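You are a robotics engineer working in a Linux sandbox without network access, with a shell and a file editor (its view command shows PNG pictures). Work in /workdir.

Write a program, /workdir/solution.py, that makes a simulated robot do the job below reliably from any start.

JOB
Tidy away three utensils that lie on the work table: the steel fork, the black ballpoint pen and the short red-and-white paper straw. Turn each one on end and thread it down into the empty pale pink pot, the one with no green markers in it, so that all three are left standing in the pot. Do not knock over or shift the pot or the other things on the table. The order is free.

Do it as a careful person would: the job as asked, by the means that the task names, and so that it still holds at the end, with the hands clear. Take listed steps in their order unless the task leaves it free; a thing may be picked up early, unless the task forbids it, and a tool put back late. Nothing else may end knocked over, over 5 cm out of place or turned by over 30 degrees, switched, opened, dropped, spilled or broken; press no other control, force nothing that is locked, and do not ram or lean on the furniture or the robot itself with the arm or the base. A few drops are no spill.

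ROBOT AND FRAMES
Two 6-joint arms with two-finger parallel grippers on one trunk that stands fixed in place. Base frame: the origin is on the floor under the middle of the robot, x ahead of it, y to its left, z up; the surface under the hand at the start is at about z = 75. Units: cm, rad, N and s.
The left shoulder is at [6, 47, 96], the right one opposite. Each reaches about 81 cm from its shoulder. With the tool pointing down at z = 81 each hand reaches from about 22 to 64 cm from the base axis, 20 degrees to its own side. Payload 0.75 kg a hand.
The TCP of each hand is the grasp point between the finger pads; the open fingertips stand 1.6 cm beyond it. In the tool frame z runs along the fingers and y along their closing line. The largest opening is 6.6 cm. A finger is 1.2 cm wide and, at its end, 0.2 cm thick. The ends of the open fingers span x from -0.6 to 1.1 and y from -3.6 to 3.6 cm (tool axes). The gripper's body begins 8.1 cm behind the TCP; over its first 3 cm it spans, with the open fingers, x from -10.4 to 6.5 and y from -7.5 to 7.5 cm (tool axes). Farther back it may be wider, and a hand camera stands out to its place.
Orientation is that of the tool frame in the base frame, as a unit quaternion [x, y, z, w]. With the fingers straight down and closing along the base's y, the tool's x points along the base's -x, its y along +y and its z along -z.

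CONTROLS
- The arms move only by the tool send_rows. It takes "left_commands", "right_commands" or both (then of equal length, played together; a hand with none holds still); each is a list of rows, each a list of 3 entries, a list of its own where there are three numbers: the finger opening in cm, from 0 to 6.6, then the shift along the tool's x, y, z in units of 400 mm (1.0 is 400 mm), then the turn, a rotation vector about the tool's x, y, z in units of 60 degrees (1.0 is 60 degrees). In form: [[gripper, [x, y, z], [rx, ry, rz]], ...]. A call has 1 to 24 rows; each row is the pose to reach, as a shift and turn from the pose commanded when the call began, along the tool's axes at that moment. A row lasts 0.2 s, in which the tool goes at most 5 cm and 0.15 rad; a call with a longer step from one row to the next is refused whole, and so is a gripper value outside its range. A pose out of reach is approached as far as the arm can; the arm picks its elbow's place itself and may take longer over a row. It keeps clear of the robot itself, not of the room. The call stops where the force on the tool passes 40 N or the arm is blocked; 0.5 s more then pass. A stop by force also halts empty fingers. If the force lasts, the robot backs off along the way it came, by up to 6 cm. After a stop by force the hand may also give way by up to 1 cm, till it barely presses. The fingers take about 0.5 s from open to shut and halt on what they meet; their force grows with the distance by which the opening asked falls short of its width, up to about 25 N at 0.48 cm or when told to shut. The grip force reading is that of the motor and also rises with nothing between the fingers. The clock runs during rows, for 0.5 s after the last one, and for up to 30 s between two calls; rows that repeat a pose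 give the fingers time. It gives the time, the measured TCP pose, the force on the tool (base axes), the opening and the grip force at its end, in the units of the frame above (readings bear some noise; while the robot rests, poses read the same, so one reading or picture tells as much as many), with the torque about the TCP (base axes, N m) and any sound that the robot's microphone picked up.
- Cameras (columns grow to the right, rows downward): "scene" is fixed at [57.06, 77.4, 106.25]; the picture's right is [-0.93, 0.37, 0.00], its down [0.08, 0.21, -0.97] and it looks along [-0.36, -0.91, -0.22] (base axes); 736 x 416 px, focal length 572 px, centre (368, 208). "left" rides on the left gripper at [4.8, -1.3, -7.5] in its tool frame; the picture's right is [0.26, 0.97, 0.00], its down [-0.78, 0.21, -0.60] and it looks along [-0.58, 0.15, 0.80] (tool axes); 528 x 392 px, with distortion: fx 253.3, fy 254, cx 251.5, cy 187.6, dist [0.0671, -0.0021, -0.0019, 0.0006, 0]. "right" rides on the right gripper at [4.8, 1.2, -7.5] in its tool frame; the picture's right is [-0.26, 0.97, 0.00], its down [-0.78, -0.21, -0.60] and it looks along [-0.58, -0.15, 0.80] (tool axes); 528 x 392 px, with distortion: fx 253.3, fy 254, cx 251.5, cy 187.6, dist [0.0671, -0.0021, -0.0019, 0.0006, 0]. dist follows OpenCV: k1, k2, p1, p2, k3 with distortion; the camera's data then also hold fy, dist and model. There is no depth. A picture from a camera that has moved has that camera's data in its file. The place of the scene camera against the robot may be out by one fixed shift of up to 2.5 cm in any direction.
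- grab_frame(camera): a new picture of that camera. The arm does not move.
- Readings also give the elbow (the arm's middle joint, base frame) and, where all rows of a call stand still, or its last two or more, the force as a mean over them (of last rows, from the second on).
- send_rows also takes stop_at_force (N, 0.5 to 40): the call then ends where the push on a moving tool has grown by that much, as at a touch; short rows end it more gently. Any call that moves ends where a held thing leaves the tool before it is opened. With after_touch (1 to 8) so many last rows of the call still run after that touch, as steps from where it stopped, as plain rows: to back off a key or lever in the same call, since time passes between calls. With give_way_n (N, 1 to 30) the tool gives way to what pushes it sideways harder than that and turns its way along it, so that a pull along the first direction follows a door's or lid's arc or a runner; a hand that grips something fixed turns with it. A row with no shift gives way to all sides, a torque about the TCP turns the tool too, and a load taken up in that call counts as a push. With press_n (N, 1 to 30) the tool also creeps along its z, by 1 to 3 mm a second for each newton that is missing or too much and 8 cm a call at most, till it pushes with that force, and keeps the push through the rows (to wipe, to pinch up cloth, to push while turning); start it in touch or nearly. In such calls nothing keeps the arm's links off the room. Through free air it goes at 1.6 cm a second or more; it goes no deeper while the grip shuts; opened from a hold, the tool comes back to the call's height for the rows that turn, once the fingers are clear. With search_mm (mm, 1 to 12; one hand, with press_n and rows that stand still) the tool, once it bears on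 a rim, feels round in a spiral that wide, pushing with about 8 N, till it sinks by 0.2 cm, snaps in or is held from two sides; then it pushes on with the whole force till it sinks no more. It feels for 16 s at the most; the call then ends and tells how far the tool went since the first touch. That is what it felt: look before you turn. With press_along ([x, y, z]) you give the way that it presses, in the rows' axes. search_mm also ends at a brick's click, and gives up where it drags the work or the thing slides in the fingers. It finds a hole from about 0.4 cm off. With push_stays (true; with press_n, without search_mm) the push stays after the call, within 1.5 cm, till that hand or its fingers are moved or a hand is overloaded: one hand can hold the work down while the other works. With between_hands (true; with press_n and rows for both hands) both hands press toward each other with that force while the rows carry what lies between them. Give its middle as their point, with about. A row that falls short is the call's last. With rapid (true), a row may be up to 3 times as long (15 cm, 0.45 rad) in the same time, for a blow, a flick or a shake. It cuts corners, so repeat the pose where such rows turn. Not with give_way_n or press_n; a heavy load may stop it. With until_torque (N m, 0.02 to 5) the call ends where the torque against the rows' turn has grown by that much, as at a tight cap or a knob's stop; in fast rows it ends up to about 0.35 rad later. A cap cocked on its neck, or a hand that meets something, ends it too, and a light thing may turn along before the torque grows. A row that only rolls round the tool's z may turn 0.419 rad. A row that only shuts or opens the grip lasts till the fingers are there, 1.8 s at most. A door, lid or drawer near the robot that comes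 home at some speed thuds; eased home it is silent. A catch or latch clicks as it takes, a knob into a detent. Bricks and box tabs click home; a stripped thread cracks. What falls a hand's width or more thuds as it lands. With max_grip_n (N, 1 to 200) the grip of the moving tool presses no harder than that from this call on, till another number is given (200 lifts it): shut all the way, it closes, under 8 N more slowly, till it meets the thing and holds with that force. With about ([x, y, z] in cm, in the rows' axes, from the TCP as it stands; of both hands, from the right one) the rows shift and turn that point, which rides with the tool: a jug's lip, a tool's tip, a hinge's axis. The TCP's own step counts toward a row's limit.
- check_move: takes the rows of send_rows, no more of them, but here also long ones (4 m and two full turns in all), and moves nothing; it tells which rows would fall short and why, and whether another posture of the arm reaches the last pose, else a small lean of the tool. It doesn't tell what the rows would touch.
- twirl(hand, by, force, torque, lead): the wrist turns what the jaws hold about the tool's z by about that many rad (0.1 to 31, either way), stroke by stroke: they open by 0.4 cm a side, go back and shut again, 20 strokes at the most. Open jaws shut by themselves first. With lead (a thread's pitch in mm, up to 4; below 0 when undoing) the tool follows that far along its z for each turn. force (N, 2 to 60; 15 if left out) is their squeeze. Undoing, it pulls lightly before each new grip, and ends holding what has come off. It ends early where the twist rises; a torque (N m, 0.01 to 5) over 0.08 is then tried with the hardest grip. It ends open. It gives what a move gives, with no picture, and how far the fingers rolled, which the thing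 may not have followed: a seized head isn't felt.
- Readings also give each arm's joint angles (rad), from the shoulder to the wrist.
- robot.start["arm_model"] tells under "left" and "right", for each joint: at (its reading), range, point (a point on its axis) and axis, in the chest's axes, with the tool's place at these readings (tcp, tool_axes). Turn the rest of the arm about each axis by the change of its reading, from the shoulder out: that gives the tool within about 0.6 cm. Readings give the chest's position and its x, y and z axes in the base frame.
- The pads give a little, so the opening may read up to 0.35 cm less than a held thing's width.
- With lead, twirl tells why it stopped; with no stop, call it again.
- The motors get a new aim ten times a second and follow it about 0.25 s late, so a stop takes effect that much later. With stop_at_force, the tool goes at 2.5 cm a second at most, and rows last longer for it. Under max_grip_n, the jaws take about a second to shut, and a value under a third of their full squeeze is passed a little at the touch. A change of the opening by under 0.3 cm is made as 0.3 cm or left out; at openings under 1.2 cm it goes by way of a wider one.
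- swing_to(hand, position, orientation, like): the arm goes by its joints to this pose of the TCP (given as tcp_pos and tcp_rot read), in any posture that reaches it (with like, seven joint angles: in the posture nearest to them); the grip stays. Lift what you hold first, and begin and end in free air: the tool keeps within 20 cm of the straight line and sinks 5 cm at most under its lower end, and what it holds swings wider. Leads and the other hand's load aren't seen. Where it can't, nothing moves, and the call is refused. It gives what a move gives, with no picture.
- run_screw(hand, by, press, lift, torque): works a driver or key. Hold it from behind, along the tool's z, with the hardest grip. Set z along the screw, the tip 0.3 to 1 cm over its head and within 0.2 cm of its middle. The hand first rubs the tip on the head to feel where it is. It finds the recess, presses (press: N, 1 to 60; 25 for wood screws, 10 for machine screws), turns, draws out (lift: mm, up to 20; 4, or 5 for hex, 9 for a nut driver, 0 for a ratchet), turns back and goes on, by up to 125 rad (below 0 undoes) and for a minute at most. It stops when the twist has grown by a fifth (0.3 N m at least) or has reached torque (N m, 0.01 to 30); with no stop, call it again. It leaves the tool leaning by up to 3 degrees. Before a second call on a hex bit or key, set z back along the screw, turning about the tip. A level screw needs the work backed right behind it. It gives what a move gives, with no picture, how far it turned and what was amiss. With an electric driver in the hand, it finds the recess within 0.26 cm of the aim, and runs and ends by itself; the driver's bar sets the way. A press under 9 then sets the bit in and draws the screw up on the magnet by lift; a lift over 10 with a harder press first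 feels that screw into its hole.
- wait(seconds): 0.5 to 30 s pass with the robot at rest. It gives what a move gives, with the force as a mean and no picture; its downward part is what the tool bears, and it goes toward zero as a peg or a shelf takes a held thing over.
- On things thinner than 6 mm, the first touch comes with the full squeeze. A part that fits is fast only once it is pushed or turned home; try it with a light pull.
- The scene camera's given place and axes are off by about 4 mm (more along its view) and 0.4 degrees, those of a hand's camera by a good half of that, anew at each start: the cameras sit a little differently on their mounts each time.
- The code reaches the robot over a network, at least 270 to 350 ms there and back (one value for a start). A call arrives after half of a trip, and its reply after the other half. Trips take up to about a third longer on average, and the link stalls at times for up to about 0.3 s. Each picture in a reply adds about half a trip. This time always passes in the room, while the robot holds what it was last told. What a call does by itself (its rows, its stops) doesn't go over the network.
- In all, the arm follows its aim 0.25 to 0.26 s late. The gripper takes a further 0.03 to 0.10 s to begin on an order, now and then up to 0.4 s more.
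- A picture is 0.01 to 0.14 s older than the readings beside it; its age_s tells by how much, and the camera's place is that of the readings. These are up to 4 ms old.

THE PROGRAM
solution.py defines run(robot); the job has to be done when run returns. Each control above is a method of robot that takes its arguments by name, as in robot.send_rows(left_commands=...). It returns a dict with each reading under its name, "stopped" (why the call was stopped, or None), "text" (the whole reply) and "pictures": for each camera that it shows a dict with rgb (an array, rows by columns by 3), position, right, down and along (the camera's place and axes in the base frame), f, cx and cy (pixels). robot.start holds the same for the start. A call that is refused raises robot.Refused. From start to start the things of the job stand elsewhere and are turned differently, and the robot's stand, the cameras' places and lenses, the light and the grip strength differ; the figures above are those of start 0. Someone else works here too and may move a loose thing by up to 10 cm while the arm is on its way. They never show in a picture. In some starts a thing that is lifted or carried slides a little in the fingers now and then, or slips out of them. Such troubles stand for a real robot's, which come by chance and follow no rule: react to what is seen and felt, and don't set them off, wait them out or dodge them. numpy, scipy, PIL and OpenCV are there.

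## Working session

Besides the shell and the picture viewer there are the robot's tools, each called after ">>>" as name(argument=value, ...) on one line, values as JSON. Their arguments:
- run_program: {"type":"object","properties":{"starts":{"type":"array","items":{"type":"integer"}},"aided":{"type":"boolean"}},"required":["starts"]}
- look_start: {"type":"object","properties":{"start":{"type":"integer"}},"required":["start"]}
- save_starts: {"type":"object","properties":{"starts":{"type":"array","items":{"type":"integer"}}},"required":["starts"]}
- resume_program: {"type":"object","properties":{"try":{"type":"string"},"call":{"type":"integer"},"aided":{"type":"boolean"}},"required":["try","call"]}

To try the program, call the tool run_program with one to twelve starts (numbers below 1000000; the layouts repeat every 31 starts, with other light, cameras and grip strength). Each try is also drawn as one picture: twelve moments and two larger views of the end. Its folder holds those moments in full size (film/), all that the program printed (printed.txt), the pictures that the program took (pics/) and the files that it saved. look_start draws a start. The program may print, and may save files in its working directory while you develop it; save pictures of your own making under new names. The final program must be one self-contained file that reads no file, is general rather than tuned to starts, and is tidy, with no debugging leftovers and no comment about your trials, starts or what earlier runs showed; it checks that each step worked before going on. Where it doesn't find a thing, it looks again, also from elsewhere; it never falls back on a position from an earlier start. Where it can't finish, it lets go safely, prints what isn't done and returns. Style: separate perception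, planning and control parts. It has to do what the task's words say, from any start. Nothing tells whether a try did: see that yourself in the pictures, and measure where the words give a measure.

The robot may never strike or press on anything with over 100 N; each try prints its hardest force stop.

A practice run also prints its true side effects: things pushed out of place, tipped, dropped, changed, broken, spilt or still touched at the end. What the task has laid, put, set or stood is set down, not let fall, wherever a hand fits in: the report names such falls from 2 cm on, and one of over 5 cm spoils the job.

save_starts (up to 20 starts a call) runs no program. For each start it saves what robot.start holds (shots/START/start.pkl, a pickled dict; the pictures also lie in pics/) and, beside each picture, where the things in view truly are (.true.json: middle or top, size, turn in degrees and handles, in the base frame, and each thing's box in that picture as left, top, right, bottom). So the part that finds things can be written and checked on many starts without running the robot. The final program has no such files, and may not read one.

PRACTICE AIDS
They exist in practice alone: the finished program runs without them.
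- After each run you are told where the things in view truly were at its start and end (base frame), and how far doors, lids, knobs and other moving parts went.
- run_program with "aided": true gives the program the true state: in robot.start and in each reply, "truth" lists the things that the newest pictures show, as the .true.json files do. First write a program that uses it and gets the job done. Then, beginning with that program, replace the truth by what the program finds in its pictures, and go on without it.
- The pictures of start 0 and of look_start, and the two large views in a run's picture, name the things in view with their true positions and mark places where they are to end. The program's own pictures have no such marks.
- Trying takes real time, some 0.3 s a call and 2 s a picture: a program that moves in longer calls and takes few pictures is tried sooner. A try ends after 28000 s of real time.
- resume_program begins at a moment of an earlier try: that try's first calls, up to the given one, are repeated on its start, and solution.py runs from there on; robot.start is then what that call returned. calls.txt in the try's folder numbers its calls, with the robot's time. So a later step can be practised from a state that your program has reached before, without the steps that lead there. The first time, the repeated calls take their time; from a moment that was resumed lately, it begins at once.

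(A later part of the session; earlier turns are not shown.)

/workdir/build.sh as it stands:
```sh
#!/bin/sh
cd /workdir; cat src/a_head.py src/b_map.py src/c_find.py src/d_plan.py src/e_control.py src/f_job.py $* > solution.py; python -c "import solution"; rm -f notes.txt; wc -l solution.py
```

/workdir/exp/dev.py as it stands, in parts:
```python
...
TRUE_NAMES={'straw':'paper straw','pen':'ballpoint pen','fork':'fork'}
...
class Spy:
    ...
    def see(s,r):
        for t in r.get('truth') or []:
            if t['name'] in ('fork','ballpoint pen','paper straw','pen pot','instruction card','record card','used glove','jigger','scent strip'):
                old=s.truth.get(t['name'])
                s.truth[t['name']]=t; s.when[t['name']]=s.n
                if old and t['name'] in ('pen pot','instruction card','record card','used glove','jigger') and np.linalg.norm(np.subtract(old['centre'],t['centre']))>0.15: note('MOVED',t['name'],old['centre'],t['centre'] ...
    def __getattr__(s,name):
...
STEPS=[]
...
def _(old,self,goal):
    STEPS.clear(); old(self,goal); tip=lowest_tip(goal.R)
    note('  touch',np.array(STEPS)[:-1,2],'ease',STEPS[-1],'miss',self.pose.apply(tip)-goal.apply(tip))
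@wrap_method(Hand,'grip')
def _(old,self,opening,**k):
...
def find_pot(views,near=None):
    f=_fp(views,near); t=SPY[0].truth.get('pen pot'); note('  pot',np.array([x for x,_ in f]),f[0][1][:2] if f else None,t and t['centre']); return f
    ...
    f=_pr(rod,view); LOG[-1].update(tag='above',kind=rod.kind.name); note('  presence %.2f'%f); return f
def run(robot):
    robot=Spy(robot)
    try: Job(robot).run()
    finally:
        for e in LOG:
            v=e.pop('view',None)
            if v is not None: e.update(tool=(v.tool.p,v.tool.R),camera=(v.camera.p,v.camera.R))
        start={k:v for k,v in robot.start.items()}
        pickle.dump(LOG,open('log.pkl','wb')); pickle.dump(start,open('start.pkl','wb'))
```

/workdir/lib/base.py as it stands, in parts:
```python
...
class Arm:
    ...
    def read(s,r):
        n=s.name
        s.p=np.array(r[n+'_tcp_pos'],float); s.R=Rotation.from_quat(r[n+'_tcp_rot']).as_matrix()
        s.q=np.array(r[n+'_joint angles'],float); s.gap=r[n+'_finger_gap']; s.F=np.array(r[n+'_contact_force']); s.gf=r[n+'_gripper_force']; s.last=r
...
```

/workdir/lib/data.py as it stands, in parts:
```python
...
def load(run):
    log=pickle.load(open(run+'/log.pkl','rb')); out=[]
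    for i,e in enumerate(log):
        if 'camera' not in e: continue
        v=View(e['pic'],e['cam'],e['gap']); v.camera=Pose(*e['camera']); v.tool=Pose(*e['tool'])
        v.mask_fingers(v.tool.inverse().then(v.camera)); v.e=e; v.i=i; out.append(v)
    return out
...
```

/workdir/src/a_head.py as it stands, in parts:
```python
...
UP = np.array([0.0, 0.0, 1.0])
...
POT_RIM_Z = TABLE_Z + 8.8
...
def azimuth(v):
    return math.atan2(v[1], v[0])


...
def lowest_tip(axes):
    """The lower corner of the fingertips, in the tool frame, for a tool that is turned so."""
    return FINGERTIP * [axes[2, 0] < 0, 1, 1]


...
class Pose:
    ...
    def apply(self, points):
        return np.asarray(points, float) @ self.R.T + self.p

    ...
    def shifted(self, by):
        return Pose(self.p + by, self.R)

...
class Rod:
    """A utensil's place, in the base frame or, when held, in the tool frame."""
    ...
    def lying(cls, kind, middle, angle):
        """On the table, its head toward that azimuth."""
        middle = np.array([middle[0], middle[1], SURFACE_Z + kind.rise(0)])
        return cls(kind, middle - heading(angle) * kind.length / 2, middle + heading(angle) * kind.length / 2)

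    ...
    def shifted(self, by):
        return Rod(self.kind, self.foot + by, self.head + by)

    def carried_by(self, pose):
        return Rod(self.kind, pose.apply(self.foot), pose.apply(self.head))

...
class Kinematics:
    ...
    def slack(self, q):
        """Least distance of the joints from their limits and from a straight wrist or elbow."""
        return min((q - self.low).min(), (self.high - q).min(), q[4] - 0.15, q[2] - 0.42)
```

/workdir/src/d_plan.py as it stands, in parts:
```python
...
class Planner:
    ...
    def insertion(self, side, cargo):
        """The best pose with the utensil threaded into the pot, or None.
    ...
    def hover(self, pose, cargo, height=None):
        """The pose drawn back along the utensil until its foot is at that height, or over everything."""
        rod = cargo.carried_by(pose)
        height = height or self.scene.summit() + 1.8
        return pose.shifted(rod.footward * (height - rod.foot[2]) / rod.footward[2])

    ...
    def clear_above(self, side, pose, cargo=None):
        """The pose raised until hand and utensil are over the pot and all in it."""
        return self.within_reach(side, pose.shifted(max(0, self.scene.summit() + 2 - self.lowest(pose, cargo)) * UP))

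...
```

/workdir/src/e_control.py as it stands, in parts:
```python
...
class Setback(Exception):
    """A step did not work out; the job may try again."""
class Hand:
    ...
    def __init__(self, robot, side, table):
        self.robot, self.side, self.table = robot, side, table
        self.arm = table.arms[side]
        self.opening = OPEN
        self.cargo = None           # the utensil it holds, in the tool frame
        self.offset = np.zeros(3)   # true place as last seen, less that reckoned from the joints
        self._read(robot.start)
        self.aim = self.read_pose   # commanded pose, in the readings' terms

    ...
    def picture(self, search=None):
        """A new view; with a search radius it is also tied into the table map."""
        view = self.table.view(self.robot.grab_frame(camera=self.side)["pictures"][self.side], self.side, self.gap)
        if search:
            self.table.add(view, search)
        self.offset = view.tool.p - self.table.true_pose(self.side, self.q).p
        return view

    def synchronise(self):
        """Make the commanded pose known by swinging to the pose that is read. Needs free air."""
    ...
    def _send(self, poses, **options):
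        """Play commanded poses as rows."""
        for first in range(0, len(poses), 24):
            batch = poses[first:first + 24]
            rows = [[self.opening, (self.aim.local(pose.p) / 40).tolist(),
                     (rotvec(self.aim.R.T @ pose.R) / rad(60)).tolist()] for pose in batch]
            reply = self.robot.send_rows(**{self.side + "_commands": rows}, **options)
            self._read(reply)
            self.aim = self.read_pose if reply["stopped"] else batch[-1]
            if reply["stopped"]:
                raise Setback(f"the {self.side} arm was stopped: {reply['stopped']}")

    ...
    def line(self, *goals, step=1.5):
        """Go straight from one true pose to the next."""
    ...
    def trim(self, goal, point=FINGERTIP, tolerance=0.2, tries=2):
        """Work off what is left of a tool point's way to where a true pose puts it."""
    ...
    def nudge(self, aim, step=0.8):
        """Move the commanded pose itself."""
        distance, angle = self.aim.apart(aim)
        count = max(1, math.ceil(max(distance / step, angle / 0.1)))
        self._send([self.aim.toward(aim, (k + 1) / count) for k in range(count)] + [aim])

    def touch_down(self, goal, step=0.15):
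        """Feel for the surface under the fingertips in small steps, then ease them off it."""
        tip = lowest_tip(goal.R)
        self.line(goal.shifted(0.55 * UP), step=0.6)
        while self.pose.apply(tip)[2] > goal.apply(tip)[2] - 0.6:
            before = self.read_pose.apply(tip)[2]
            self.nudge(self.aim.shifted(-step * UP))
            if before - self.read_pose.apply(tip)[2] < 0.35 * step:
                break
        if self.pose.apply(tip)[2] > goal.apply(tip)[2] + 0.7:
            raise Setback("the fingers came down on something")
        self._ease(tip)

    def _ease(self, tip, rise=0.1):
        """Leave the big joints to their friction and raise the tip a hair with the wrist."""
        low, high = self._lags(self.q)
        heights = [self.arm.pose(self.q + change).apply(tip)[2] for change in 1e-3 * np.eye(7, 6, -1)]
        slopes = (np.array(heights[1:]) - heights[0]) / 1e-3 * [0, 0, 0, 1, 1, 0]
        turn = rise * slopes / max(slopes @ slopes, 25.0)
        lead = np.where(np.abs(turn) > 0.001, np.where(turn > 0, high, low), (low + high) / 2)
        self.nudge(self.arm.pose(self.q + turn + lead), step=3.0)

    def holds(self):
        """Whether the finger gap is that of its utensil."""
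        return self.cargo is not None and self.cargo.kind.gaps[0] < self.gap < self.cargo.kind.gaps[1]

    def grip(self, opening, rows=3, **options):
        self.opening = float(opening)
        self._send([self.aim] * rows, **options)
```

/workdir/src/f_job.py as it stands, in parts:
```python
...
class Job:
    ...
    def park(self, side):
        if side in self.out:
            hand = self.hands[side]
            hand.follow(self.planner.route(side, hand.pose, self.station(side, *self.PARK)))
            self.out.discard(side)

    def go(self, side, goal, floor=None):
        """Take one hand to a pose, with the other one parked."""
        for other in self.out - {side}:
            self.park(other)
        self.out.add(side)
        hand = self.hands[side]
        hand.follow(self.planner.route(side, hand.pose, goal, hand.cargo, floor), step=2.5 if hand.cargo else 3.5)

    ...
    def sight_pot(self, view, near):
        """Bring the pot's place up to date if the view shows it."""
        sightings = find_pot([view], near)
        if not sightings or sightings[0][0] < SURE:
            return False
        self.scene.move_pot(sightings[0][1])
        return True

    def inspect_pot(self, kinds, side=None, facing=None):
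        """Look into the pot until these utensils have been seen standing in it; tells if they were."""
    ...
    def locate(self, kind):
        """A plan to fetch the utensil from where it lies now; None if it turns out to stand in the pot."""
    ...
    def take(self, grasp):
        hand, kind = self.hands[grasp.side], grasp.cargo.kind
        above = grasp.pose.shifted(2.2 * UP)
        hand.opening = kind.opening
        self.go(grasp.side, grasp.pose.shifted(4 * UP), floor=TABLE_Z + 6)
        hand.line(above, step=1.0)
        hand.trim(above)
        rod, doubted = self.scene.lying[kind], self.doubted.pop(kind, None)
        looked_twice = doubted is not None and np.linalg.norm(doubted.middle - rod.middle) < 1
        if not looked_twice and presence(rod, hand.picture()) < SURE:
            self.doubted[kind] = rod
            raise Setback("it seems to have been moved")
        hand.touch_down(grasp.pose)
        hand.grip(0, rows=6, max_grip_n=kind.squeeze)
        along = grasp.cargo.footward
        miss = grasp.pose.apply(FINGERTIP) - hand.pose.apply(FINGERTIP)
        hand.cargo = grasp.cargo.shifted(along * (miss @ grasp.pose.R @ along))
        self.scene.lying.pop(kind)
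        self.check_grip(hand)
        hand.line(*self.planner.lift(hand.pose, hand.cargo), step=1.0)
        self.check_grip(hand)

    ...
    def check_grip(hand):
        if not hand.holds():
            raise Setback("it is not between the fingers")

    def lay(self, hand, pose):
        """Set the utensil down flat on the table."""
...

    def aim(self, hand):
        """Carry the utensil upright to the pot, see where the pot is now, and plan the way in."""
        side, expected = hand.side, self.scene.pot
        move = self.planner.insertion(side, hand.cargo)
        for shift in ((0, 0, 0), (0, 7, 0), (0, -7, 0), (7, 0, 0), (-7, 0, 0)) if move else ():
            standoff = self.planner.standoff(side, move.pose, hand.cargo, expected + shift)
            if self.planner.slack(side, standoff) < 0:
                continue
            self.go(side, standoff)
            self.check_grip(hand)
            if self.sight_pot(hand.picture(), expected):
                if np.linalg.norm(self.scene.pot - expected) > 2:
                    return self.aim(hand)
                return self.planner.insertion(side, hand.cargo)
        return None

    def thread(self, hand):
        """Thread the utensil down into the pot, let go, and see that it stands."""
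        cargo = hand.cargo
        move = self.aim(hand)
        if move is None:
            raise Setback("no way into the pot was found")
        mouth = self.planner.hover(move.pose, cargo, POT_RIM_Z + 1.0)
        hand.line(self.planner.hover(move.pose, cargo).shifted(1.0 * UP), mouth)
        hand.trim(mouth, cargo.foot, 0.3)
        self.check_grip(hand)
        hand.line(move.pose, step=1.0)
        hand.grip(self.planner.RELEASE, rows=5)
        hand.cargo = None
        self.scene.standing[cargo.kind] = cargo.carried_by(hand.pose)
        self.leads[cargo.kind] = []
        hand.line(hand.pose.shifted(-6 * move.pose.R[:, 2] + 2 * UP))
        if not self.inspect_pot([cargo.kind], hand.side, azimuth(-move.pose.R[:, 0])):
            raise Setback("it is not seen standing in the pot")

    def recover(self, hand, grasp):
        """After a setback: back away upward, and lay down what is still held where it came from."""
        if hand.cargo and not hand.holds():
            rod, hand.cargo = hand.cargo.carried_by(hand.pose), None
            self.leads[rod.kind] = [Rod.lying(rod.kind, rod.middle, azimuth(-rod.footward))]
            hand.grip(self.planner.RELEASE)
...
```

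```bash
cd /workdir && cat src/b_map.py
```

```text
# ============================================================================
# Perception: pictures, and the table map that calibrates arms and cameras
# ============================================================================

def finger_hulls(gap):
    """Convex pieces that cover the two fingers, in the tool frame."""
    blade = ([(x, y, 1.6) for x in (0.0, 0.85) for y in (0.0, 0.2)]
             + [(x, y, -4.2) for x in (-2.1, 2.0) for y in (0.55, 2.6)])
    bulge = [(1.1 + 1.35 * math.cos(a), y, -4.75 + 1.35 * math.sin(a))
             for a in np.radians([-60, -20, 20, 60, 100]) for y in (0.7, 3.0)]
    root = [(x, y, z) for x, z in ((2.3, -4.2), (-2.1, -4.2), (1.8, -7.0), (-2.7, -7.0))
            for y in (0.6, 2.8)]
    return [(np.array(piece) + [0, gap / 2, 0]) * [1, sign, 1]
            for piece in (blade, bulge, root) for sign in (1, -1)]


def tones(rgb):
    """Logarithmic lightness, warmth (red over blue) and crimson (red and blue over green)."""
    red, green, blue = np.moveaxis(np.log(rgb + 8), -1, 0)
    return np.stack([(red + green + blue) / 3, red - blue, red + blue - 2 * green], axis=-1)


class Grid:
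    """A level raster: column numbers grow with x, row numbers with y."""

    def __init__(self, low, high, cell):
        self.cell = cell
        self.origin = np.array(low[:2], float)
        self.size = tuple(max(1, int(round((high[k] - low[k]) / cell))) for k in (0, 1))

    @classmethod
    def around(cls, centre, reach, cell):
        centre = np.asarray(centre[:2], float)
        return cls(centre - reach, centre + reach, cell)

    def places(self, cells):
        return self.origin + self.cell * np.asarray(cells, float)

    def cells(self, places):
        return (np.asarray(places, float)[..., :2] - self.origin) / self.cell

    def lookup(self, raster, places):
        cells = np.clip(np.rint(self.cells(places)).astype(int), 0, np.subtract(self.size, 1))
        return raster[cells[:, 1], cells[:, 0]]

    def mesh(self):
        return np.meshgrid(*(np.float32(self.origin[k] + self.cell * np.arange(self.size[k]))
                             for k in (0, 1)))


class View:
    """One undistorted picture of a hand camera, with the camera's best known pose."""

    def __init__(self, picture, side, gap):
        self.side, self.gap = side, gap
        self.K = np.array([[picture["f"], 0, picture["cx"]],
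                           [0, picture.get("fy", picture["f"]), picture["cy"]], [0, 0, 1]])
        raw = np.ascontiguousarray(picture["rgb"], np.uint8)
        dist = np.array(picture.get("dist", np.zeros(5)), float)
        self.rgb = cv2.undistort(raw, self.K, dist)
        self.tones = tones(cv2.GaussianBlur(np.float32(self.rgb), (0, 0), 0.6))
        self.frame = cv2.undistort(np.full(raw.shape[:2], 255, np.uint8), self.K, dist) == 255
        axes = np.array([picture["right"], picture["down"], picture["along"]], float).T
        self.reported = Pose(np.array(picture["position"], float), Rotation.from_matrix(axes).as_matrix())
        self.camera = self.reported
        self.tool = None            # true pose of the tool
        self.q = None               # joint readings
        self.clear = None           # pixels that the fingers do not cover
        self.nudge = np.zeros(6)    # what the arm's calibration leaves unexplained

    def mask_fingers(self, mount, margin=7):
        covered = np.uint8(~self.frame)
        for hull in finger_hulls(self.gap):
            points = mount.local(hull)
            points[:, 2] = np.maximum(points[:, 2], 0.3)
            pixels = (points / points[:, 2:]) @ self.K.T
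            cv2.fillConvexPoly(covered, cv2.convexHull(np.int32(pixels[:, :2])), 1)
        grown = cv2.dilate(covered, cv2.getStructuringElement(cv2.MORPH_ELLIPSE, (2 * margin + 1,) * 2))
        self.clear = np.uint8(grown == 0)

    def pixels(self, points):
        local = self.camera.local(points)
        depth = np.maximum(local[..., 2:], 1e-3)
        return (local / depth)[..., :2] @ self.K[:2, :2].T + self.K[:2, 2]

    def sees(self, points):
        """Which points are in the picture and covered by neither the fingers nor the plinth."""
        x, z, eye = points[..., 0], points[..., 2], self.camera.p
        exposed = (x > PLINTH_FRONT_X) | ((PLINTH_FRONT_X - x) * (eye[2] - z) < (PLINTH_BOTTOM_Z - z) * (eye[0] - x))
        pixels = np.rint(np.clip(self.pixels(points), -1, 9999)).astype(int)
        rows, columns = self.clear.shape
        u, v = pixels[..., 0], pixels[..., 1]
        inside = (u >= 0) & (u < columns) & (v >= 0) & (v < rows)
        return exposed & inside & (self.clear[v.clip(0, rows - 1), u.clip(0, columns - 1)] > 0)

    def sample(self, image, points):
        """Values of an image of this view at a table of 3-D points; NaN where they are hidden."""
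        pixels = np.float32(np.clip(self.pixels(points), -10, 9999))
        values = np.float32(cv2.remap(image, pixels[..., 0], pixels[..., 1], cv2.INTER_LINEAR))
        values[~self.sees(points)] = np.nan
        return values

    def homography(self, z=TABLE_Z, camera=None):
        """From (x, y) on a level plane to pixels."""
        camera = camera or self.camera
        return self.K @ np.c_[camera.R[0], camera.R[1], (z * UP - camera.p) @ camera.R]

    def rectify(self, image, grid, z=TABLE_Z, slant=1.6):
        """The image as seen from straight above on a level plane, and where that is valid."""
        to_plane = np.array([[grid.cell, 0, grid.origin[0]], [0, grid.cell, grid.origin[1]], [0, 0, 1]])
        warp = self.homography(z) @ to_plane
        eye, along = self.camera.p, self.camera.R[:, 2]
        height = eye[2] - z
        shrink = grid.cell * self.K[0, 0] / max(height, 1.0)
        if shrink > 1.2:
            image = cv2.GaussianBlur(image, (0, 0), 0.4 * shrink)
        flat = cv2.warpPerspective(image, warp, grid.size, flags=cv2.INTER_LINEAR | cv2.WARP_INVERSE_MAP)
        valid = cv2.warpPerspective(self.clear, warp, grid.size,
                                    flags=cv2.INTER_NEAREST | cv2.WARP_INVERSE_MAP) > 0
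        x, y = grid.mesh()
        x, y = x - eye[0], y - eye[1]
        valid &= (x * x + y * y < (slant * height) ** 2) & (x * along[0] + y * along[1] > height * along[2])
        return flat, valid


def transfer(homography, points):
    mapped = np.c_[points, np.ones(len(points))] @ homography.T
    return mapped[:, :2] / mapped[:, 2:]


def masked_blur(image, weight, sigma):
    total = cv2.GaussianBlur(weight, (0, 0), sigma) + 1e-4
    if image.ndim == 3:
        weight, total = weight[..., None], total[..., None]
    return cv2.GaussianBlur(image * weight, (0, 0), sigma) / total


def texture(view, grid):
    """Band-passed, contrast-normalised top view of the table, and where it is valid."""
    grey = np.log(np.float32(view.rgb).mean(axis=2) + 10)
    flat, valid = view.rectify(grey, grid)
    weight = np.float32(valid & (grid.mesh()[0] > PLINTH_FRONT_X + 1))
    band = masked_blur(flat, weight, 0.8) - masked_blur(flat, weight, 4)
    return band / np.sqrt(masked_blur(band * band, weight, 4) + 1e-5) * weight, weight


def peak_offset(before, peak, after):
    return 0.5 * (before - after) / (before - 2 * peak + after - 1e-9)


def match_views(first, second, grid, search, most=90):
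    """Pixel pairs at which two views show the same spot of the table, or None."""
    half, reach = 12, int(math.ceil(search / grid.cell))
    (a, a_ok), (b, b_ok) = texture(first, grid), texture(second, grid)
    window = (2 * half + 1,) * 2
    shared = cv2.blur(a_ok, window) * cv2.blur(b_ok, window) > 0.85
    step = max(7, int(math.sqrt(shared.sum() / most)))
    pad = half + reach
    a, b = np.pad(a, pad), np.pad(b, pad)
    pairs = []
    for row, column in np.argwhere(shared[::step, ::step]) * step:
        patch = a[row + reach:row + reach + window[0], column + reach:column + reach + window[0]]
        scores = cv2.matchTemplate(b[row:row + 2 * pad + 1, column:column + 2 * pad + 1],
                                   patch, cv2.TM_CCOEFF_NORMED)
        _, best, _, (i, j) = cv2.minMaxLoc(scores)
        if best > 0.5 and 0 < min(i, j) and max(i, j) < 2 * reach:
            pairs.append((column, row, column + i - reach + peak_offset(*scores[j, i - 1:i + 2]),
                          row + j - reach + peak_offset(*scores[j - 1:j + 2, i])))
    if len(pairs) < 12:
        return None
    pairs = np.array(pairs, float)
    found, inliers = cv2.findHomography(pairs[:, :2], pairs[:, 2:], cv2.RANSAC, 1.0)
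    if found is None or inliers.sum() < max(12, 0.35 * len(pairs)):
        return None
    pairs = pairs[inliers.ravel() > 0]
    return (transfer(first.homography(), grid.places(pairs[:, :2])),
            transfer(second.homography(), grid.places(pairs[:, 2:])))


class TableMap:
    """Ties the hand cameras' pictures together by the table's texture.

    The adjustment yields, for each arm, the offsets of its joint readings, the shift of
    its base and the seat of its camera, and with them the true pose of tool and camera.
    """

    ARM_PRIOR = np.r_[0.03, 0.01, 0.01, 0.06, 0.06, 0.07, [0.4] * 3, [0.18] * 3, [0.004] * 3]
    VIEW_PRIOR = np.r_[[0.06] * 3, [0.0025] * 3]
    AREA = Grid((PLINTH_FRONT_X, -80), (100, 80), 1.0)

    def __init__(self, start, arms):
        self.arms = arms
        self.errors = {side: np.zeros(len(self.ARM_PRIOR)) for side in SIDES}
        self.mounts = {}
        for side in SIDES:
            model = start["arm_model"][side]
            tool = arms[side].pose(np.array(model["at"])[Kinematics.JOINTS])
            self.mounts[side] = tool.inverse().then(View(start["pictures"][side], side, OPEN).reported)
        self.views, self.links = [], {}

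    def true_pose(self, side, readings, errors=None):
        errors = self.errors[side] if errors is None else errors
        return self.arms[side].pose(readings + errors[:6]).shifted(errors[6:9])

    def readings(self, side, pose):
        """Joint readings at which the tool truly has this pose."""
        errors = self.errors[side]
        return self.arms[side].joints(pose.shifted(-errors[6:9])) - errors[:6]

    def mount(self, side, errors=None):
        errors = self.errors[side] if errors is None else errors
        return Pose(self.mounts[side].p + errors[9:12], rot(errors[12:]) @ self.mounts[side].R)

    def _poses(self, view, errors, nudge):
        tool = self.true_pose(view.side, view.q, errors)
        tool = Pose(tool.p + nudge[:3], rot(nudge[3:]) @ tool.R)
        return tool, tool.then(self.mount(view.side, errors))

    def _place(self, view):
        view.tool, view.camera = self._poses(view, self.errors[view.side], view.nudge)

    def view(self, picture, side, gap):
        """A view posed by the calibration as it stands."""
        view = View(picture, side, gap)
        view.q = self.arms[side].joints(view.reported.then(self.mounts[side].inverse()))
        view.mask_fingers(self.mount(side))
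        self._place(view)
        return view

    def add(self, view, search=0.9):
        """Take a view into the map; tells whether it could be tied to earlier ones."""
        self.views.append(view)
        tied = self._link(len(self.views) - 1, search)
        if tied:
            self._adjust()
        return tied

    def rebuild(self):
        """Match all views anew, now that their poses are roughly right."""
        self.links = {}
        for index in range(1, len(self.views)):
            self._link(index, 0.9)
        self._adjust()

    def _link(self, index, search, partners=3):
        view = self.views[index]
        blank = np.zeros(view.clear.shape, np.uint8)
        seen = [other.rectify(blank, self.AREA)[1] for other in self.views[:index + 1]]
        overlaps = [seen[index] & other for other in seen[:index]]
        tied = 0
        for other in np.argsort([-overlap.sum() for overlap in overlaps])[:partners + 2]:
            cells = np.argwhere(overlaps[other])[:, ::-1]
            if len(cells) < 50 or tied == partners:
                break
            grid = Grid(self.AREA.places(cells.min(axis=0)) - search,
                        self.AREA.places(cells.max(axis=0)) + search, 0.15 if search < 2 else 0.22)
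            pairs = match_views(view, self.views[other], grid, search)
            if pairs is not None:
                self.links[index, other] = pairs
                tied += 1
        return tied > 0

    def _adjust(self, rounds=4):
        """Robust Gauss-Newton over both arms' errors and every view's nudge."""
        size = len(self.ARM_PRIOR)
        prior = np.r_[np.tile(self.ARM_PRIOR, 2), np.tile(self.VIEW_PRIOR, len(self.views))]
        for _ in range(rounds):
            state = np.concatenate([self.errors[side] for side in SIDES] + [v.nudge for v in self.views])
            normal, gradient = np.diag(prior ** -2.0), state / prior ** 2
            planes = [self._plane_slopes(view) for view in self.views]
            columns = [np.r_[size * SIDES.index(view.side) + np.arange(size), 2 * size + 6 * k + np.arange(6)]
                       for k, view in enumerate(self.views)]
            for (i, j), (at_i, at_j) in self.links.items():
                for source, target, origin, goal in ((i, j, at_i, at_j), (j, i, at_j, at_i)):
                    misfit, slopes = self._transfer_misfit(planes[source], planes[target], origin, goal)
                    weight = 0.5 / (1 + misfit ** 2)
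                    both = np.r_[columns[source], columns[target]]
                    np.add.at(normal, np.ix_(both, both), slopes.T @ (slopes * weight[:, None]))
                    np.add.at(gradient, both, slopes.T @ (misfit * weight))
            state = state - np.linalg.solve(normal, gradient)
            self.errors = {side: state[size * k:size * (k + 1)] for k, side in enumerate(SIDES)}
            for view, nudge in zip(self.views, state[2 * size:].reshape(-1, 6)):
                view.nudge = nudge
                self._place(view)

    def _plane_slopes(self, view, step=1e-5):
        """The view's table homography and its derivatives by the arm's errors and the nudge."""
        state = np.r_[self.errors[view.side], view.nudge]
        plane = view.homography()
        moved = [view.homography(camera=self._poses(view, x[:-6], x[-6:])[1])
                 for x in state + step * np.eye(len(state))]
        return plane, (np.array(moved) - plane) / step

    @staticmethod
    def _transfer_misfit(source, target, origin, goal):
        inverse = np.linalg.inv(source[0])
        across = target[0] @ inverse
        changes = np.concatenate([-across @ source[1] @ inverse, target[1] @ inverse])
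        points = np.c_[origin, np.ones(len(origin))]
        mapped = points @ across.T
        pixels = mapped[:, :2] / mapped[:, 2:]
        moved = np.einsum("kab,nb->nak", changes, points)
        slopes = (moved[:, :2] - pixels[..., None] * moved[:, 2:]) / mapped[:, 2:, None]
        return (pixels - goal).ravel(), slopes.reshape(-1, len(changes))
```

```bash
cd /workdir && cat src/c_find.py; grep -E "grasp|touch|closed|MOVED|presence" runs/010_start48/notes.txt
```

```text
# ============================================================================
# Perception: finding things
# ============================================================================

LIGHT, WARMTH, CRIMSON = range(3)
EDGE_IN, EDGE_OUT = 0.22, 0.34      # how far inside and outside an outline its tones are compared
WORKSPACE = ((PLINTH_FRONT_X - 4, -62), (74, 62))
SEARCH_STEPS = np.array(list(itertools.product(np.linspace(-1.5, 1.5, 7), *[np.linspace(-0.5, 0.5, 7)] * 2)))
LIKELY, SURE = 0.35, 0.62           # fits that are worth a closer look, and that settle it


def ramp(value, start, end):
    return np.clip((value - start) / (end - start), 0, 1)


def mean_seen(values, credit=0.0):
    """Mean along the last axis; a hidden value (NaN) counts as that share of the mean of the others."""
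    hidden = np.isnan(values).mean(axis=-1)
    return np.nan_to_num(values).mean(axis=-1) * (1 + credit * hidden / np.maximum(1 - hidden, 0.4))


def top_view(views, grid, z):
    """Median of the views' tones as seen from above on a level plane; NaN where none sees it."""
    layers = []
    for view in views:
        flat, valid = view.rectify(view.tones, grid, z)
        layers.append(np.where(valid[..., None], flat, np.nan))
    layers = np.sort(layers, axis=0)
    count = np.isfinite(layers).sum(axis=0, keepdims=True)
    return sum(np.take_along_axis(layers, k, axis=0)[0] for k in (np.maximum(count - 1, 0) // 2, count // 2)) / 2


def find_clutter(views):
    """Two masks over TableMap.AREA, thin things aside: where there is no bare table, and
    where something dark stands that may be tall."""
    top = top_view(views, TableMap.AREA, TABLE_Z + 0.5)
    step = top - np.median(top[top[..., WARMTH] > np.nanmedian(top[..., WARMTH]) - 0.1], axis=0)
    bare = ((step > (-0.9, -0.22, -0.2)) & (step < (0.6, 0.4, 0.3))).all(axis=-1)
    block = np.ones((3, 3), np.uint8)
    covered = cv2.dilate(cv2.morphologyEx(np.uint8(~bare), cv2.MORPH_OPEN, block), block)
    dark = cv2.morphologyEx(np.uint8(step[..., LIGHT] < -0.28), cv2.MORPH_OPEN,
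                            cv2.getStructuringElement(cv2.MORPH_CROSS, (3, 3)))
    patches = cv2.connectedComponents(dark)[1]
    shade_or_floor = np.isin(patches, patches[:, :2])
    return covered > 0, (dark > 0) & ~shade_or_floor


# ---- utensils ----

def edge_evidence(kind, inner, outer):
    """How much the tones on either side of an edge speak for the outline of that utensil."""
    step = inner - outer
    if kind is STRAW:
        return 2 * ramp(step[..., CRIMSON], 0.12, 0.5)      # only half of its length is red
    table_or_paper = np.maximum(ramp(outer[..., WARMTH], 0.3, 0.45), ramp(outer[..., LIGHT], 4.5, 4.8))
    greyer = ramp(-step[..., WARMTH], 0.05, 0.25)
    if kind is PEN:
        darker = ramp(-step[..., LIGHT], 0.1, 0.55) * ramp(inner[..., LIGHT], 4.9, 4.5)
        return np.maximum(darker, 0.5 * greyer) * table_or_paper
    shaded = ramp(np.abs(step[..., LIGHT]), 0.06, 0.26)
    return np.maximum(greyer, 0.8 * shaded) * ramp(inner[..., WARMTH], 0.8, 0.6) * table_or_paper


def outline_evidence(kind, view, feet, heads, start=0.0, lying=True):
    """Edge evidence by side, place and station, from `start` to the head, for many places of a utensil."""
    at = np.linspace(start + 0.2, kind.length - 0.2, 36)
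    axis = (heads - feet)[:, None] / kind.length
    centres = feet[:, None] + at[:, None] * axis + lying * (kind.rise(at) - kind.rise(0))[:, None] * UP
    across = np.cross(axis, UP if lying and kind is FORK else centres - view.camera.p)
    across /= np.linalg.norm(across, axis=-1, keepdims=True)
    half = kind.half_width(at)[:, None]
    return np.array([edge_evidence(kind, view.sample(view.tones, centres + np.maximum(half - EDGE_IN, 0) * way),
                                   view.sample(view.tones, centres + (half + EDGE_OUT) * way))
                     for way in (across, -across)])


def outline_fit(kind, view, feet, heads, **options):
    """How well each place fits a view: both edges have to show, in each third of the length."""
    sides = mean_seen(outline_evidence(kind, view, feet, heads, **options).reshape(2, len(feet), 3, -1), 0.85)
    return np.mean(np.sqrt(0.7 * sides.min(axis=0) + 0.3 * sides.max(axis=0)), axis=-1) ** 2


def displaced(rod, steps):
    """Feet and heads of a lying rod after steps (along it, foot sideways, head sideways)."""
    along = -rod.footward
    left = np.cross(UP, along)
    return (rod.foot + steps[:, :1] * along + steps[:, 1:2] * left,
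            rod.head + steps[:, :1] * along + steps[:, 2:] * left)


def overrun(kind, view, feet, heads):
    """How much the outline seems to go on beyond the ends of each lying place."""
    beyond = np.array([0.3, 0.6, 1.0, 1.6, 2.4])[:, None]
    axis = (heads - feet)[:, None] / kind.length
    across = np.cross(UP, axis) * (2 * kind.radius + 0.2)
    total = 0
    for centres in (feet[:, None] - beyond * axis, heads[:, None] + beyond * axis):
        inner, *outers = (view.sample(view.tones, centres + way * across) for way in (0, 1, -1))
        total = total + mean_seen(np.minimum(*(edge_evidence(kind, inner, outer) for outer in outers))) / 2
    return total


def rough_places(kind, top, grid, count=8):
    """The likeliest (middle, azimuth of the head) of a utensil in a top view."""
    along, lateral = 0.6, (EDGE_IN + EDGE_OUT) / 3
    at = np.arange(0.3, kind.length, along)
    rows = np.rint((kind.half_width(at) - EDGE_IN).clip(0) / lateral).astype(int)
    kernel = np.zeros((2 * rows.max() + 1, len(at)), np.float32)
    kernel[rows.max() + rows, np.arange(len(at))] = 1 / len(at)
    reach = grid.cell * np.hypot(*grid.size) / 2
    centre = grid.places(np.array(grid.size) / 2)
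    lattice = np.stack(np.meshgrid(np.arange(-reach, reach, along), np.arange(-reach, reach, lateral)), axis=-1)
    found = []
    for angle in np.radians(np.arange(0, 180, 3)):
        places = centre + lattice @ rot_z(angle)[:2, :2].T
        cells = np.float32(grid.cells(places))
        turned = cv2.remap(top, cells[..., 0], cells[..., 1], cv2.INTER_LINEAR, borderValue=(np.nan,) * 3)
        edges = [np.nan_to_num(edge_evidence(kind, turned, np.roll(turned, shift, axis=0))) for shift in (-3, 3)]
        for way in (1, -1):
            scores = np.minimum(cv2.filter2D(edges[0], -1, kernel[:, ::way]),
                                cv2.filter2D(edges[1], -1, kernel[::-1, ::way]))
            for _ in range(2):
                _, score, _, (column, row) = cv2.minMaxLoc(scores)
                found.append((score, places[row, column], angle + (way < 0) * math.pi))
                scores[max(row - 15, 0):row + 15, max(column - 15, 0):column + 15] = 0
    chosen = []
    for score, middle, angle in sorted(found, key=lambda entry: -entry[0]):
        if score > 0.2 and all(np.linalg.norm(middle - other) > 4 or abs(wrap(angle - turn)) > 0.5
                               for other, turn in chosen):
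            chosen.append((middle, angle))
    return chosen[:count]


def refine_lying(rod, views):
    """The best-fitting place near a rough one, as (fit, rod)."""
    kind, line = rod.kind, rod.points()
    views = sorted(views, key=lambda view: -view.sees(line).mean() ** 4 / np.linalg.norm(view.camera.p - rod.middle))
    views = [view for view in views[:2] if view.sees(line).mean() > 0.9] or views[:1]
    for scale in (1.0, 0.45, 0.2):
        feet, heads = displaced(rod, scale * SEARCH_STEPS)
        fits = np.mean([outline_fit(kind, view, feet, heads) * (1 - 0.6 * overrun(kind, view, feet, heads))
                        for view in views], axis=0)
        weights = np.exp((fits - fits.max()) / 0.01)
        foot, head = (np.average(ends, axis=0, weights=weights) for ends in (feet, heads))
        rod = Rod.lying(kind, (foot + head) / 2, azimuth(head - foot))
    if kind is STRAW:
        rod = rod.shifted(stripe_centre(views[0], rod) * rod.footward)
    return fits.max(), rod


def stripe_centre(view, rod, step=0.05):
    """How far footward of the rod's middle that of the straw is, from where its stripes are cut off."""
    at = np.arange(-STRAW.length / 2 - 1.5, STRAW.length / 2 + 1.5, step)
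    crimson = view.sample(view.tones, (rod.middle + at[:, None] * rod.footward)[None])[0, :, CRIMSON]
    if not np.isfinite(crimson).all():
        return 0.0
    red = ramp(crimson, *np.percentile(crimson, [30, 85]) + [0, 1e-3])
    wave = np.exp(2j * math.pi * at / STRIPE_PITCH)
    stripes = (wave * np.conj(red @ wave)).real > 0
    gain = np.convolve(stripes * (2 * red - 1), np.ones(round(STRAW.length / step)), "valid")
    best = np.flatnonzero(gain > gain.max() - 1.0)
    return (best.mean() - (len(gain) - 1) / 2) * step


def find_lying(kind, views, near=None):
    """Sightings (fit, rod) of a utensil on the table, anywhere or close to a point; the best first."""
    grid = Grid(*WORKSPACE, 0.2) if near is None else Grid.around(near, 11 + kind.length / 2, 0.15)
    top = top_view(views, grid, SURFACE_Z + kind.rise(kind.length / 2))
    sightings = [refine_lying(Rod.lying(kind, *place), views) for place in rough_places(kind, top, grid)]
    return sorted((entry for entry in sightings if entry[0] > LIKELY), key=lambda entry: -entry[0])


def presence(rod, view):
    """How well the part of a lying rod's place that a view shows still holds it."""
    fits = []
    for way in [rod, rod.reversed()][:1 + rod.kind.reversible]:
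        feet, heads = displaced(way, SEARCH_STEPS * [0.5, 1.2, 1.2])
        thirds = outline_evidence(rod.kind, view, feet, heads).reshape(2, len(feet), 3, -1)
        thirds = np.concatenate(thirds, axis=-1)
        worst = np.where(np.isnan(thirds).mean(axis=-1) < 0.6, mean_seen(thirds, 1.0), 1.0).min(axis=-1)
        whole = mean_seen(thirds.reshape(len(feet), -1), 1.0)
        fits.append(np.minimum(worst, whole) - overrun(rod.kind, view, feet, heads))
    return np.max(fits)


def find_standing(kind, pot, views):
    """The best sighting (fit, rod) of a utensil that stands in the pot and leans on its rim."""
    spots = [(x, y, POT_FLOOR_Z - POT_RIM_Z) for x, y in itertools.product(np.arange(-3, 3.1, 0.5), repeat=2)
             if math.hypot(x, y) < POT_BORE - 0.6]
    rests = [(POT_BORE - 0.4) * heading(angle) for angle in np.radians(np.arange(0, 360, 3))]
    spots, rests = np.repeat(spots, len(rests), axis=0), np.tile(rests, (len(spots), 1))
    axes = (rests - spots) / np.linalg.norm(rests - spots, axis=1, keepdims=True)
    leaning = np.sum(axes * rests, axis=1) > 0.7
    feet, heads = (pot + spots)[leaning], (pot + spots + kind.length * axes)[leaning]
    start = 3.0 if kind is STRAW else 10.0
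    fits = np.mean([outline_fit(kind, view, feet, heads, start=start, lying=False) for view in views], axis=0)
    best = fits.argmax()
    return fits[best], Rod(kind, feet[best], heads[best])


# ---- the pot ----

def rim_fit(view, grid):
    """For each cell, how much the view shows the pot's pale rim centred there."""
    margin = math.ceil(4.3 / grid.cell)
    wide = Grid(grid.places((-margin, -margin)), grid.places(np.add(grid.size, margin)), grid.cell)
    flat, valid = view.rectify(view.tones, wide, POT_RIM_Z, slant=2.0)
    pale = np.where(valid, flat[..., LIGHT] - 0.4 * flat[..., WARMTH], np.nan)
    middle = (POT_RADIUS + POT_BORE) / 2
    votes = []
    for angle in np.linspace(0, 2 * math.pi, 32, endpoint=False):
        inner, rim, outer = (cv2.getRectSubPix(pale, grid.size, tuple(
            (np.array(wide.size) - 1) / 2 + radius * heading(angle)[:2] / grid.cell))
            for radius in (middle - 0.55, middle, middle + 0.55))
        votes.append(np.sqrt(ramp(rim - inner, 0.02, 0.25) * (0.2 + 0.8 * ramp(rim - outer, 0.0, 0.25))))
    return mean_seen(np.stack(votes, axis=-1), 0.5)


def green_share(view, centre):
    """Share of green in and over a pot's mouth."""
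    flat, valid = view.rectify(view.tones, Grid.around(centre, 5, 0.2), POT_RIM_Z, slant=2.0)
    return np.mean(valid & (flat[..., CRIMSON] < -0.7) & (flat[..., WARMTH] < 0.2))


def find_pot(views, near=None):
    """Sightings (fit, middle of the rim) of a pot without green markers; the best first."""
    grid = Grid(*WORKSPACE, 0.25) if near is None else Grid.around(near, 12, 0.2)
    fits = np.array([rim_fit(view, grid) for view in views])
    sightings = []
    for _ in range(3):
        index, row, column = np.unravel_index(fits.argmax(), fits.shape)
        fits[:, max(row - 12, 0):row + 12, max(column - 12, 0):column + 12] = 0
        fine = Grid.around(grid.places((column, row)), 0.5, 0.06)
        close = rim_fit(views[index], fine)
        weights = np.exp((close - close.max()) / 0.03)
        centre = np.array([np.average(axis, weights=weights) for axis in fine.mesh()] + [POT_RIM_Z])
        if close.max() > LIKELY and green_share(views[index], centre) < 0.01:
            sightings.append((close.max(), centre))
    return sorted(sightings, key=lambda entry: -entry[0])
 39 grasp straw right lean 30 cost 5.1
 42   presence 1.06
 48   touch [-0.14 -0.26 -0.13 -0.01] ease [-0.13  0.09  0.1 ] miss [0.1  0.04 0.09]
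 49   closed 0.66
 62 grasp pen right lean 25 cost 3.7
 65   presence 1.00
 70   touch [-0.26 -0.16 -0.03] ease [0.17 0.18 0.09] miss [0.1  0.33 0.38]
 71   closed 0.0
 76 grasp pen right lean 25 cost 3.7
 79   presence 0.96
 87   touch [-0.23 -0.19 -0.1  -0.16 -0.14  0.  ] ease [0.14 0.12 0.08] miss [0.14 0.16 0.03]
 88   closed 0.74
103 grasp fork right lean 5 cost 27.9
106   presence 0.81
115   touch [-0.24 -0.12 -0.13 -0.2  -0.14 -0.14  0.  ] ease [0. 0. 0.] miss [-0.02  0.1  -0.29]
116   closed 0.82
```

```bash
cd /workdir && python - <<'E'
import re
p='src/e_control.py'; s=open(p).read()
old=s[s.index("    def touch_down"):s.index("    def _ease")]
new='''    def touch_down(self, goal, step=0.15):
        """Feel for the surface under the fingertips in small steps, then ease them off it.

        Friction alone can hold the arm for a step or two. Tells whether the tips got down to the goal.
        """
        tip = lowest_tip(goal.R)
        self.line(goal.shifted(0.55 * UP), step=0.6)
        stalls, height = 0, (self.pose.apply(tip) - goal.apply(tip))[2]
        while height > -0.6 and stalls < (2 if height < 0.2 else 4):
            self.nudge(self.aim.shifted(-step * UP))
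            before, height = height, (self.pose.apply(tip) - goal.apply(tip))[2]
            stalls = stalls + 1 if before - height < 0.35 * step else 0
        self._ease(tip)
        return height < 0.7

'''
s=s.replace(old,new)
s=s.replace('''        self.cargo = None           # the utensil it holds, in the tool frame
''','''        self.cargo = None           # the utensil it holds, in the tool frame
        self.source = None          # the pose at which it took that
''')
s=s.replace('''            reply = self.robot.send_rows(**{self.side + "_commands": rows}, **options)
''','''            try:
                reply = self.robot.send_rows(**{self.side + "_commands": rows}, **options)
            except self.robot.Refused as refusal:
                raise Setback(f"a move of the {self.side} arm was refused: {refusal}")
''')
open(p,'w').write(s)

p='src/f_job.py'; s=open(p).read()
s=s.replace('''        hand.touch_down(grasp.pose)
        hand.grip(0, rows=6''','''        if not hand.touch_down(grasp.pose):
            raise Setback("the fingers came down on something")
        hand.grip(0, rows=6''')
s=s.replace('''        hand.cargo = grasp.cargo.shifted(along * (miss @ grasp.pose.R @ along))
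''','''        hand.cargo, hand.source = grasp.cargo.shifted(along * (miss @ grasp.pose.R @ along)), grasp.pose
''')
old=s[s.index("    def aim(self"):s.index("def run(robot)")]
new='''    def aim(self, hand):
        """Carry the utensil upright to the pot, see where the pot is now, and plan the way in."""
        side, expected = hand.side, self.scene.pot
        move = self.planner.insertion(side, hand.cargo)
        for shift in ((0, 0, 0), (0, 7, 0), (0, -7, 0), (7, 0, 0), (-7, 0, 0)) if move else ():
            standoff = self.planner.standoff(side, move.pose, hand.cargo, expected + shift)
            if self.planner.slack(side, standoff) > 0:
                self.go(side, standoff)
                self.check_grip(hand)
                if self.sight_pot(hand.picture(), expected):
                    return self.planner.insertion(side, hand.cargo)
        return None

    def bring_to_mouth(self, hand):
        """Put the utensil's foot just over the pot's mouth; gives the pose that threads it in."""
        for _ in range(4):
            expected = self.scene.pot
            move = self.aim(hand)
            if move is None:
                break
            if np.linalg.norm(self.scene.pot - expected) > 2:
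                continue
            mouth = self.planner.hover(move.pose, hand.cargo, POT_RIM_Z + 1.0)
            hand.line(self.planner.hover(move.pose, hand.cargo).shifted(1.0 * UP), mouth)
            hand.trim(mouth, hand.cargo.foot, 0.3)
            self.check_grip(hand)
            sightings = find_pot([hand.picture()], self.scene.pot)
            if sightings and np.linalg.norm(sightings[0][1] - self.scene.pot) < 0.8:
                return move.pose
            hand.line(self.planner.hover(move.pose, hand.cargo))
        raise Setback("no way into the pot was found")

    def thread(self, hand):
        """Thread the utensil down into the pot, let go, and see that it stands."""
        pose = self.bring_to_mouth(hand)
        hand.line(pose, step=1.0)
        hand.grip(self.planner.RELEASE, rows=5)
        rod, hand.cargo = hand.cargo.carried_by(hand.pose), None
        self.scene.standing[rod.kind] = rod
        self.leads[rod.kind] = []
        hand.line(hand.pose.shifted(-6 * pose.R[:, 2] + 2 * UP))
        if not self.inspect_pot([rod.kind], hand.side, azimuth(-pose.R[:, 0])):
            raise Setback("it is not seen standing in the pot")

    def stow(self, kind):
        """Put a utensil into the pot, or lay it where it is easier to take."""
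        plan = self.locate(kind)
        if plan:
            grasp, set_down = plan
            self.take(grasp)
            if set_down:
                self.lay(self.hands[grasp.side], set_down)
            else:
                self.thread(self.hands[grasp.side])

    def recover(self, hand):
        """Back away upward, and lay down what is still held where it came from."""
        if hand.cargo and not hand.holds():
            rod, hand.cargo = hand.cargo.carried_by(hand.pose), None
            self.leads[rod.kind] = [Rod.lying(rod.kind, rod.middle, azimuth(-rod.footward))]
            hand.grip(self.planner.RELEASE)
        hand.line(self.planner.clear_above(hand.side, hand.pose, hand.cargo))
        hand.synchronise()
        if hand.cargo:
            self.lay(hand, hand.source)

    def attempt(self, what, action, *arguments):
        """An action's result; or None after a setback, with the hands free and empty again."""
        try:
            return action(*arguments)
        except Setback as setback:
            print(f"{what}: {setback}")
        for side in sorted(self.out):
            for _ in range(3):
                try:
                    self.recover(self.hands[side])
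                    break
                except Setback as setback:
                    print(f"backing off: {setback}")
        return None

    def park_both(self):
        for hand in sorted(self.hands.values(), key=lambda hand: -abs(hand.pose.p[1])):
            self.park(hand.side)
        return True

    def run(self):
        for hand in self.hands.values():
            hand.synchronise()
        self.attempt("parking", self.park_both)
        for _ in range(2):
            for kind, _ in itertools.product(self.ORDER, range(self.TRIES)):
                if kind not in self.scene.standing:
                    self.attempt(kind.name, self.stow, kind)
            if len(self.scene.standing) == len(self.ORDER) and self.attempt("pot", self.inspect_pot, self.ORDER):
                break
        for _ in range(2):
            if self.attempt("parking", self.park_both):
                break
        missing = [kind.name for kind in self.ORDER if kind not in self.scene.standing]
        print(f"Not seen standing in the pot: {', '.join(missing)}." if missing else "All three stand in the pot.")


'''
s=s.replace(old,new)
open(p,'w').write(s)

p='exp/dev.py'; s=open(p).read()
s=s.replace("    STEPS.clear(); old(self,goal); tip","    STEPS.clear(); r=old(self,goal); tip").replace("self.pose.apply(tip)-goal.apply(tip))\n","self.pose.apply(tip)-goal.apply(tip)); return r\n")
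s=s.replace("for t in r.get('truth') or []:\n            if t['name'] in ('fork','ballpoint pen','paper straw','pen pot','instruction card','record card','used glove','jigger','scent strip'):","for t in r.get('truth') or []:\n            if True:")
s=s.replace("t['name'] in ('pen pot','instruction card','record card','used glove','jigger') and np.linalg.norm(np.subtract(old['centre'],t['centre']))>0.15","t['name'] not in TRUE_NAMES.values() and 'centre' in t and np.linalg.norm(np.subtract(old['centre'],t['centre']))>0.25")
open(p,'w').write(s)
E
cat build.sh; python - <<'E'
import json,collections
t=json.load(open('/workdir/shots/0/pics/000_scene.true.json')) if False else None
import glob
f=glob.glob('/workdir/shots/0/pics/*scene*.true.json')[0]
d=json.load(open(f))
for x in (d if isinstance(d,list) else d['things']): print(x)
E
```

```text
#!/bin/sh
cd /workdir; cat src/a_head.py src/b_map.py src/c_find.py src/d_plan.py src/e_control.py src/f_job.py $* > solution.py; python -c "import solution"; rm -f notes.txt; wc -l solution.py
{'name': 'fork', 'centre': [45.1, -8.5, 75.8], 'size': [18.2, 2.6, 1.5], 'yaw': 0.0, 'tilt': 0, 'foot_top_z': [75.0, 76.5], 'box': [168, 260, 288, 283]}
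{'name': 'pot', 'top': [28.2, 10.5, 75.7], 'size': [5.0, 5.0], 'yaw': 129.0}
{'name': 'ballpoint pen', 'centre': [26.6, 24.7, 75.4], 'size': [15.5, 0.8, 0.9], 'yaw': 39.0, 'tilt': 0, 'foot_top_z': [75.0, 75.9], 'box': [404, 315, 460, 373]}
{'name': 'paper straw', 'centre': [54.4, 9.0, 75.6], 'size': [10.2, 0.7, 0.7], 'yaw': 28.0, 'tilt': 0, 'foot_top_z': [75.2, 75.9], 'box': [134, 310, 211, 343]}
{'name': 'pen pot', 'centre': [28.2, 10.5, 79.4], 'size': [7.5, 7.5, 8.8], 'yaw': 129.0, 'tilt': 0, 'foot_top_z': [75.0, 83.8], 'box': [347, 234, 402, 314]}
{'name': 'used glove', 'centre': [54.1, 24.8, 76.4], 'corners': [[61.6, 23.2, 76.0], [57.2, 32.2, 76.0], [47.2, 26.8, 76.6], [48.9, 19.6, 76.4]], 'top_z': 78.3, 'box': [91, 344, 264, 416]}
{'name': 'scent menu', 'centre': [57.0, 24.7, 75.1], 'size': [12.9, 17.8, 0.0], 'yaw': -88.0, 'tilt': 0, 'foot_top_z': [75.1, 75.1], 'box': [55, 352, 262, 416]}
{'name': 'record card', 'centre': [54.8, -3.6, 75.1], 'size': [9.5, 13.5, 0.0], 'yaw': -88.0, 'tilt': 1, 'foot_top_z': [75.0, 75.1], 'box': [115, 277, 219, 314]}
{'name': 'metal sheet', 'centre': [58.3, 17.4, 75.0], 'size': [32.5, 24.5, 0.1], 'yaw': -89.0, 'tilt': 0, 'foot_top_z': [75.0, 75.1], 'box': [2, 297, 289, 416]}
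{'name': 'instruction card', 'centre': [58.5, 11.3, 75.2], 'size': [13.0, 17.8, 0.0], 'yaw': -90.0, 'tilt': 0, 'foot_top_z': [75.1, 75.2], 'box': [47, 310, 224, 383]}
{'name': 'scent menu', 'centre': [59.0, 12.0, 75.1], 'size': [12.7, 17.8, 0.0], 'yaw': -91.0, 'tilt': 0, 'foot_top_z': [75.1, 75.2], 'box': [39, 334, 218, 387]}
{'name': 'ink pad', 'centre': [51.0, 52.5, 75.8], 'size': [11.0, 14.4, 1.6], 'yaw': -90.0, 'tilt': 0, 'foot_top_z': [75.0, 76.6]}
{'name': 'jigger', 'centre': [67.3, -5.2, 79.3], 'size': [4.0, 4.0, 8.5], 'yaw': -90.0, 'tilt': 0, 'foot_top_z': [75.0, 83.5], 'box': [46, 240, 86, 309]}
{'name': 'mixing glass', 'centre': [74.1, 24.6, 83.2], 'size': [8.5, 8.3, 16.4], 'yaw': -90.0, 'tilt': 0, 'foot_top_z': [75.0, 91.4]}
{'name': 'scent strip', 'centre': [68.2, 9.1, 75.2], 'size': [11.6, 1.2, 0.1], 'yaw': 95.0, 'tilt': 3, 'foot_top_z': [75.1, 75.3], 'box': [45, 328, 57, 371]}
{'name': 'spray button', 'centre': [67.5, -29.4, 85.4], 'moves': 'slides', 'axis': [0.0, 0.0, -1.0], 'now': -0.0, 'shut_open': [0.0, 0.4], 'box': [71, 190, 81, 203]}
```

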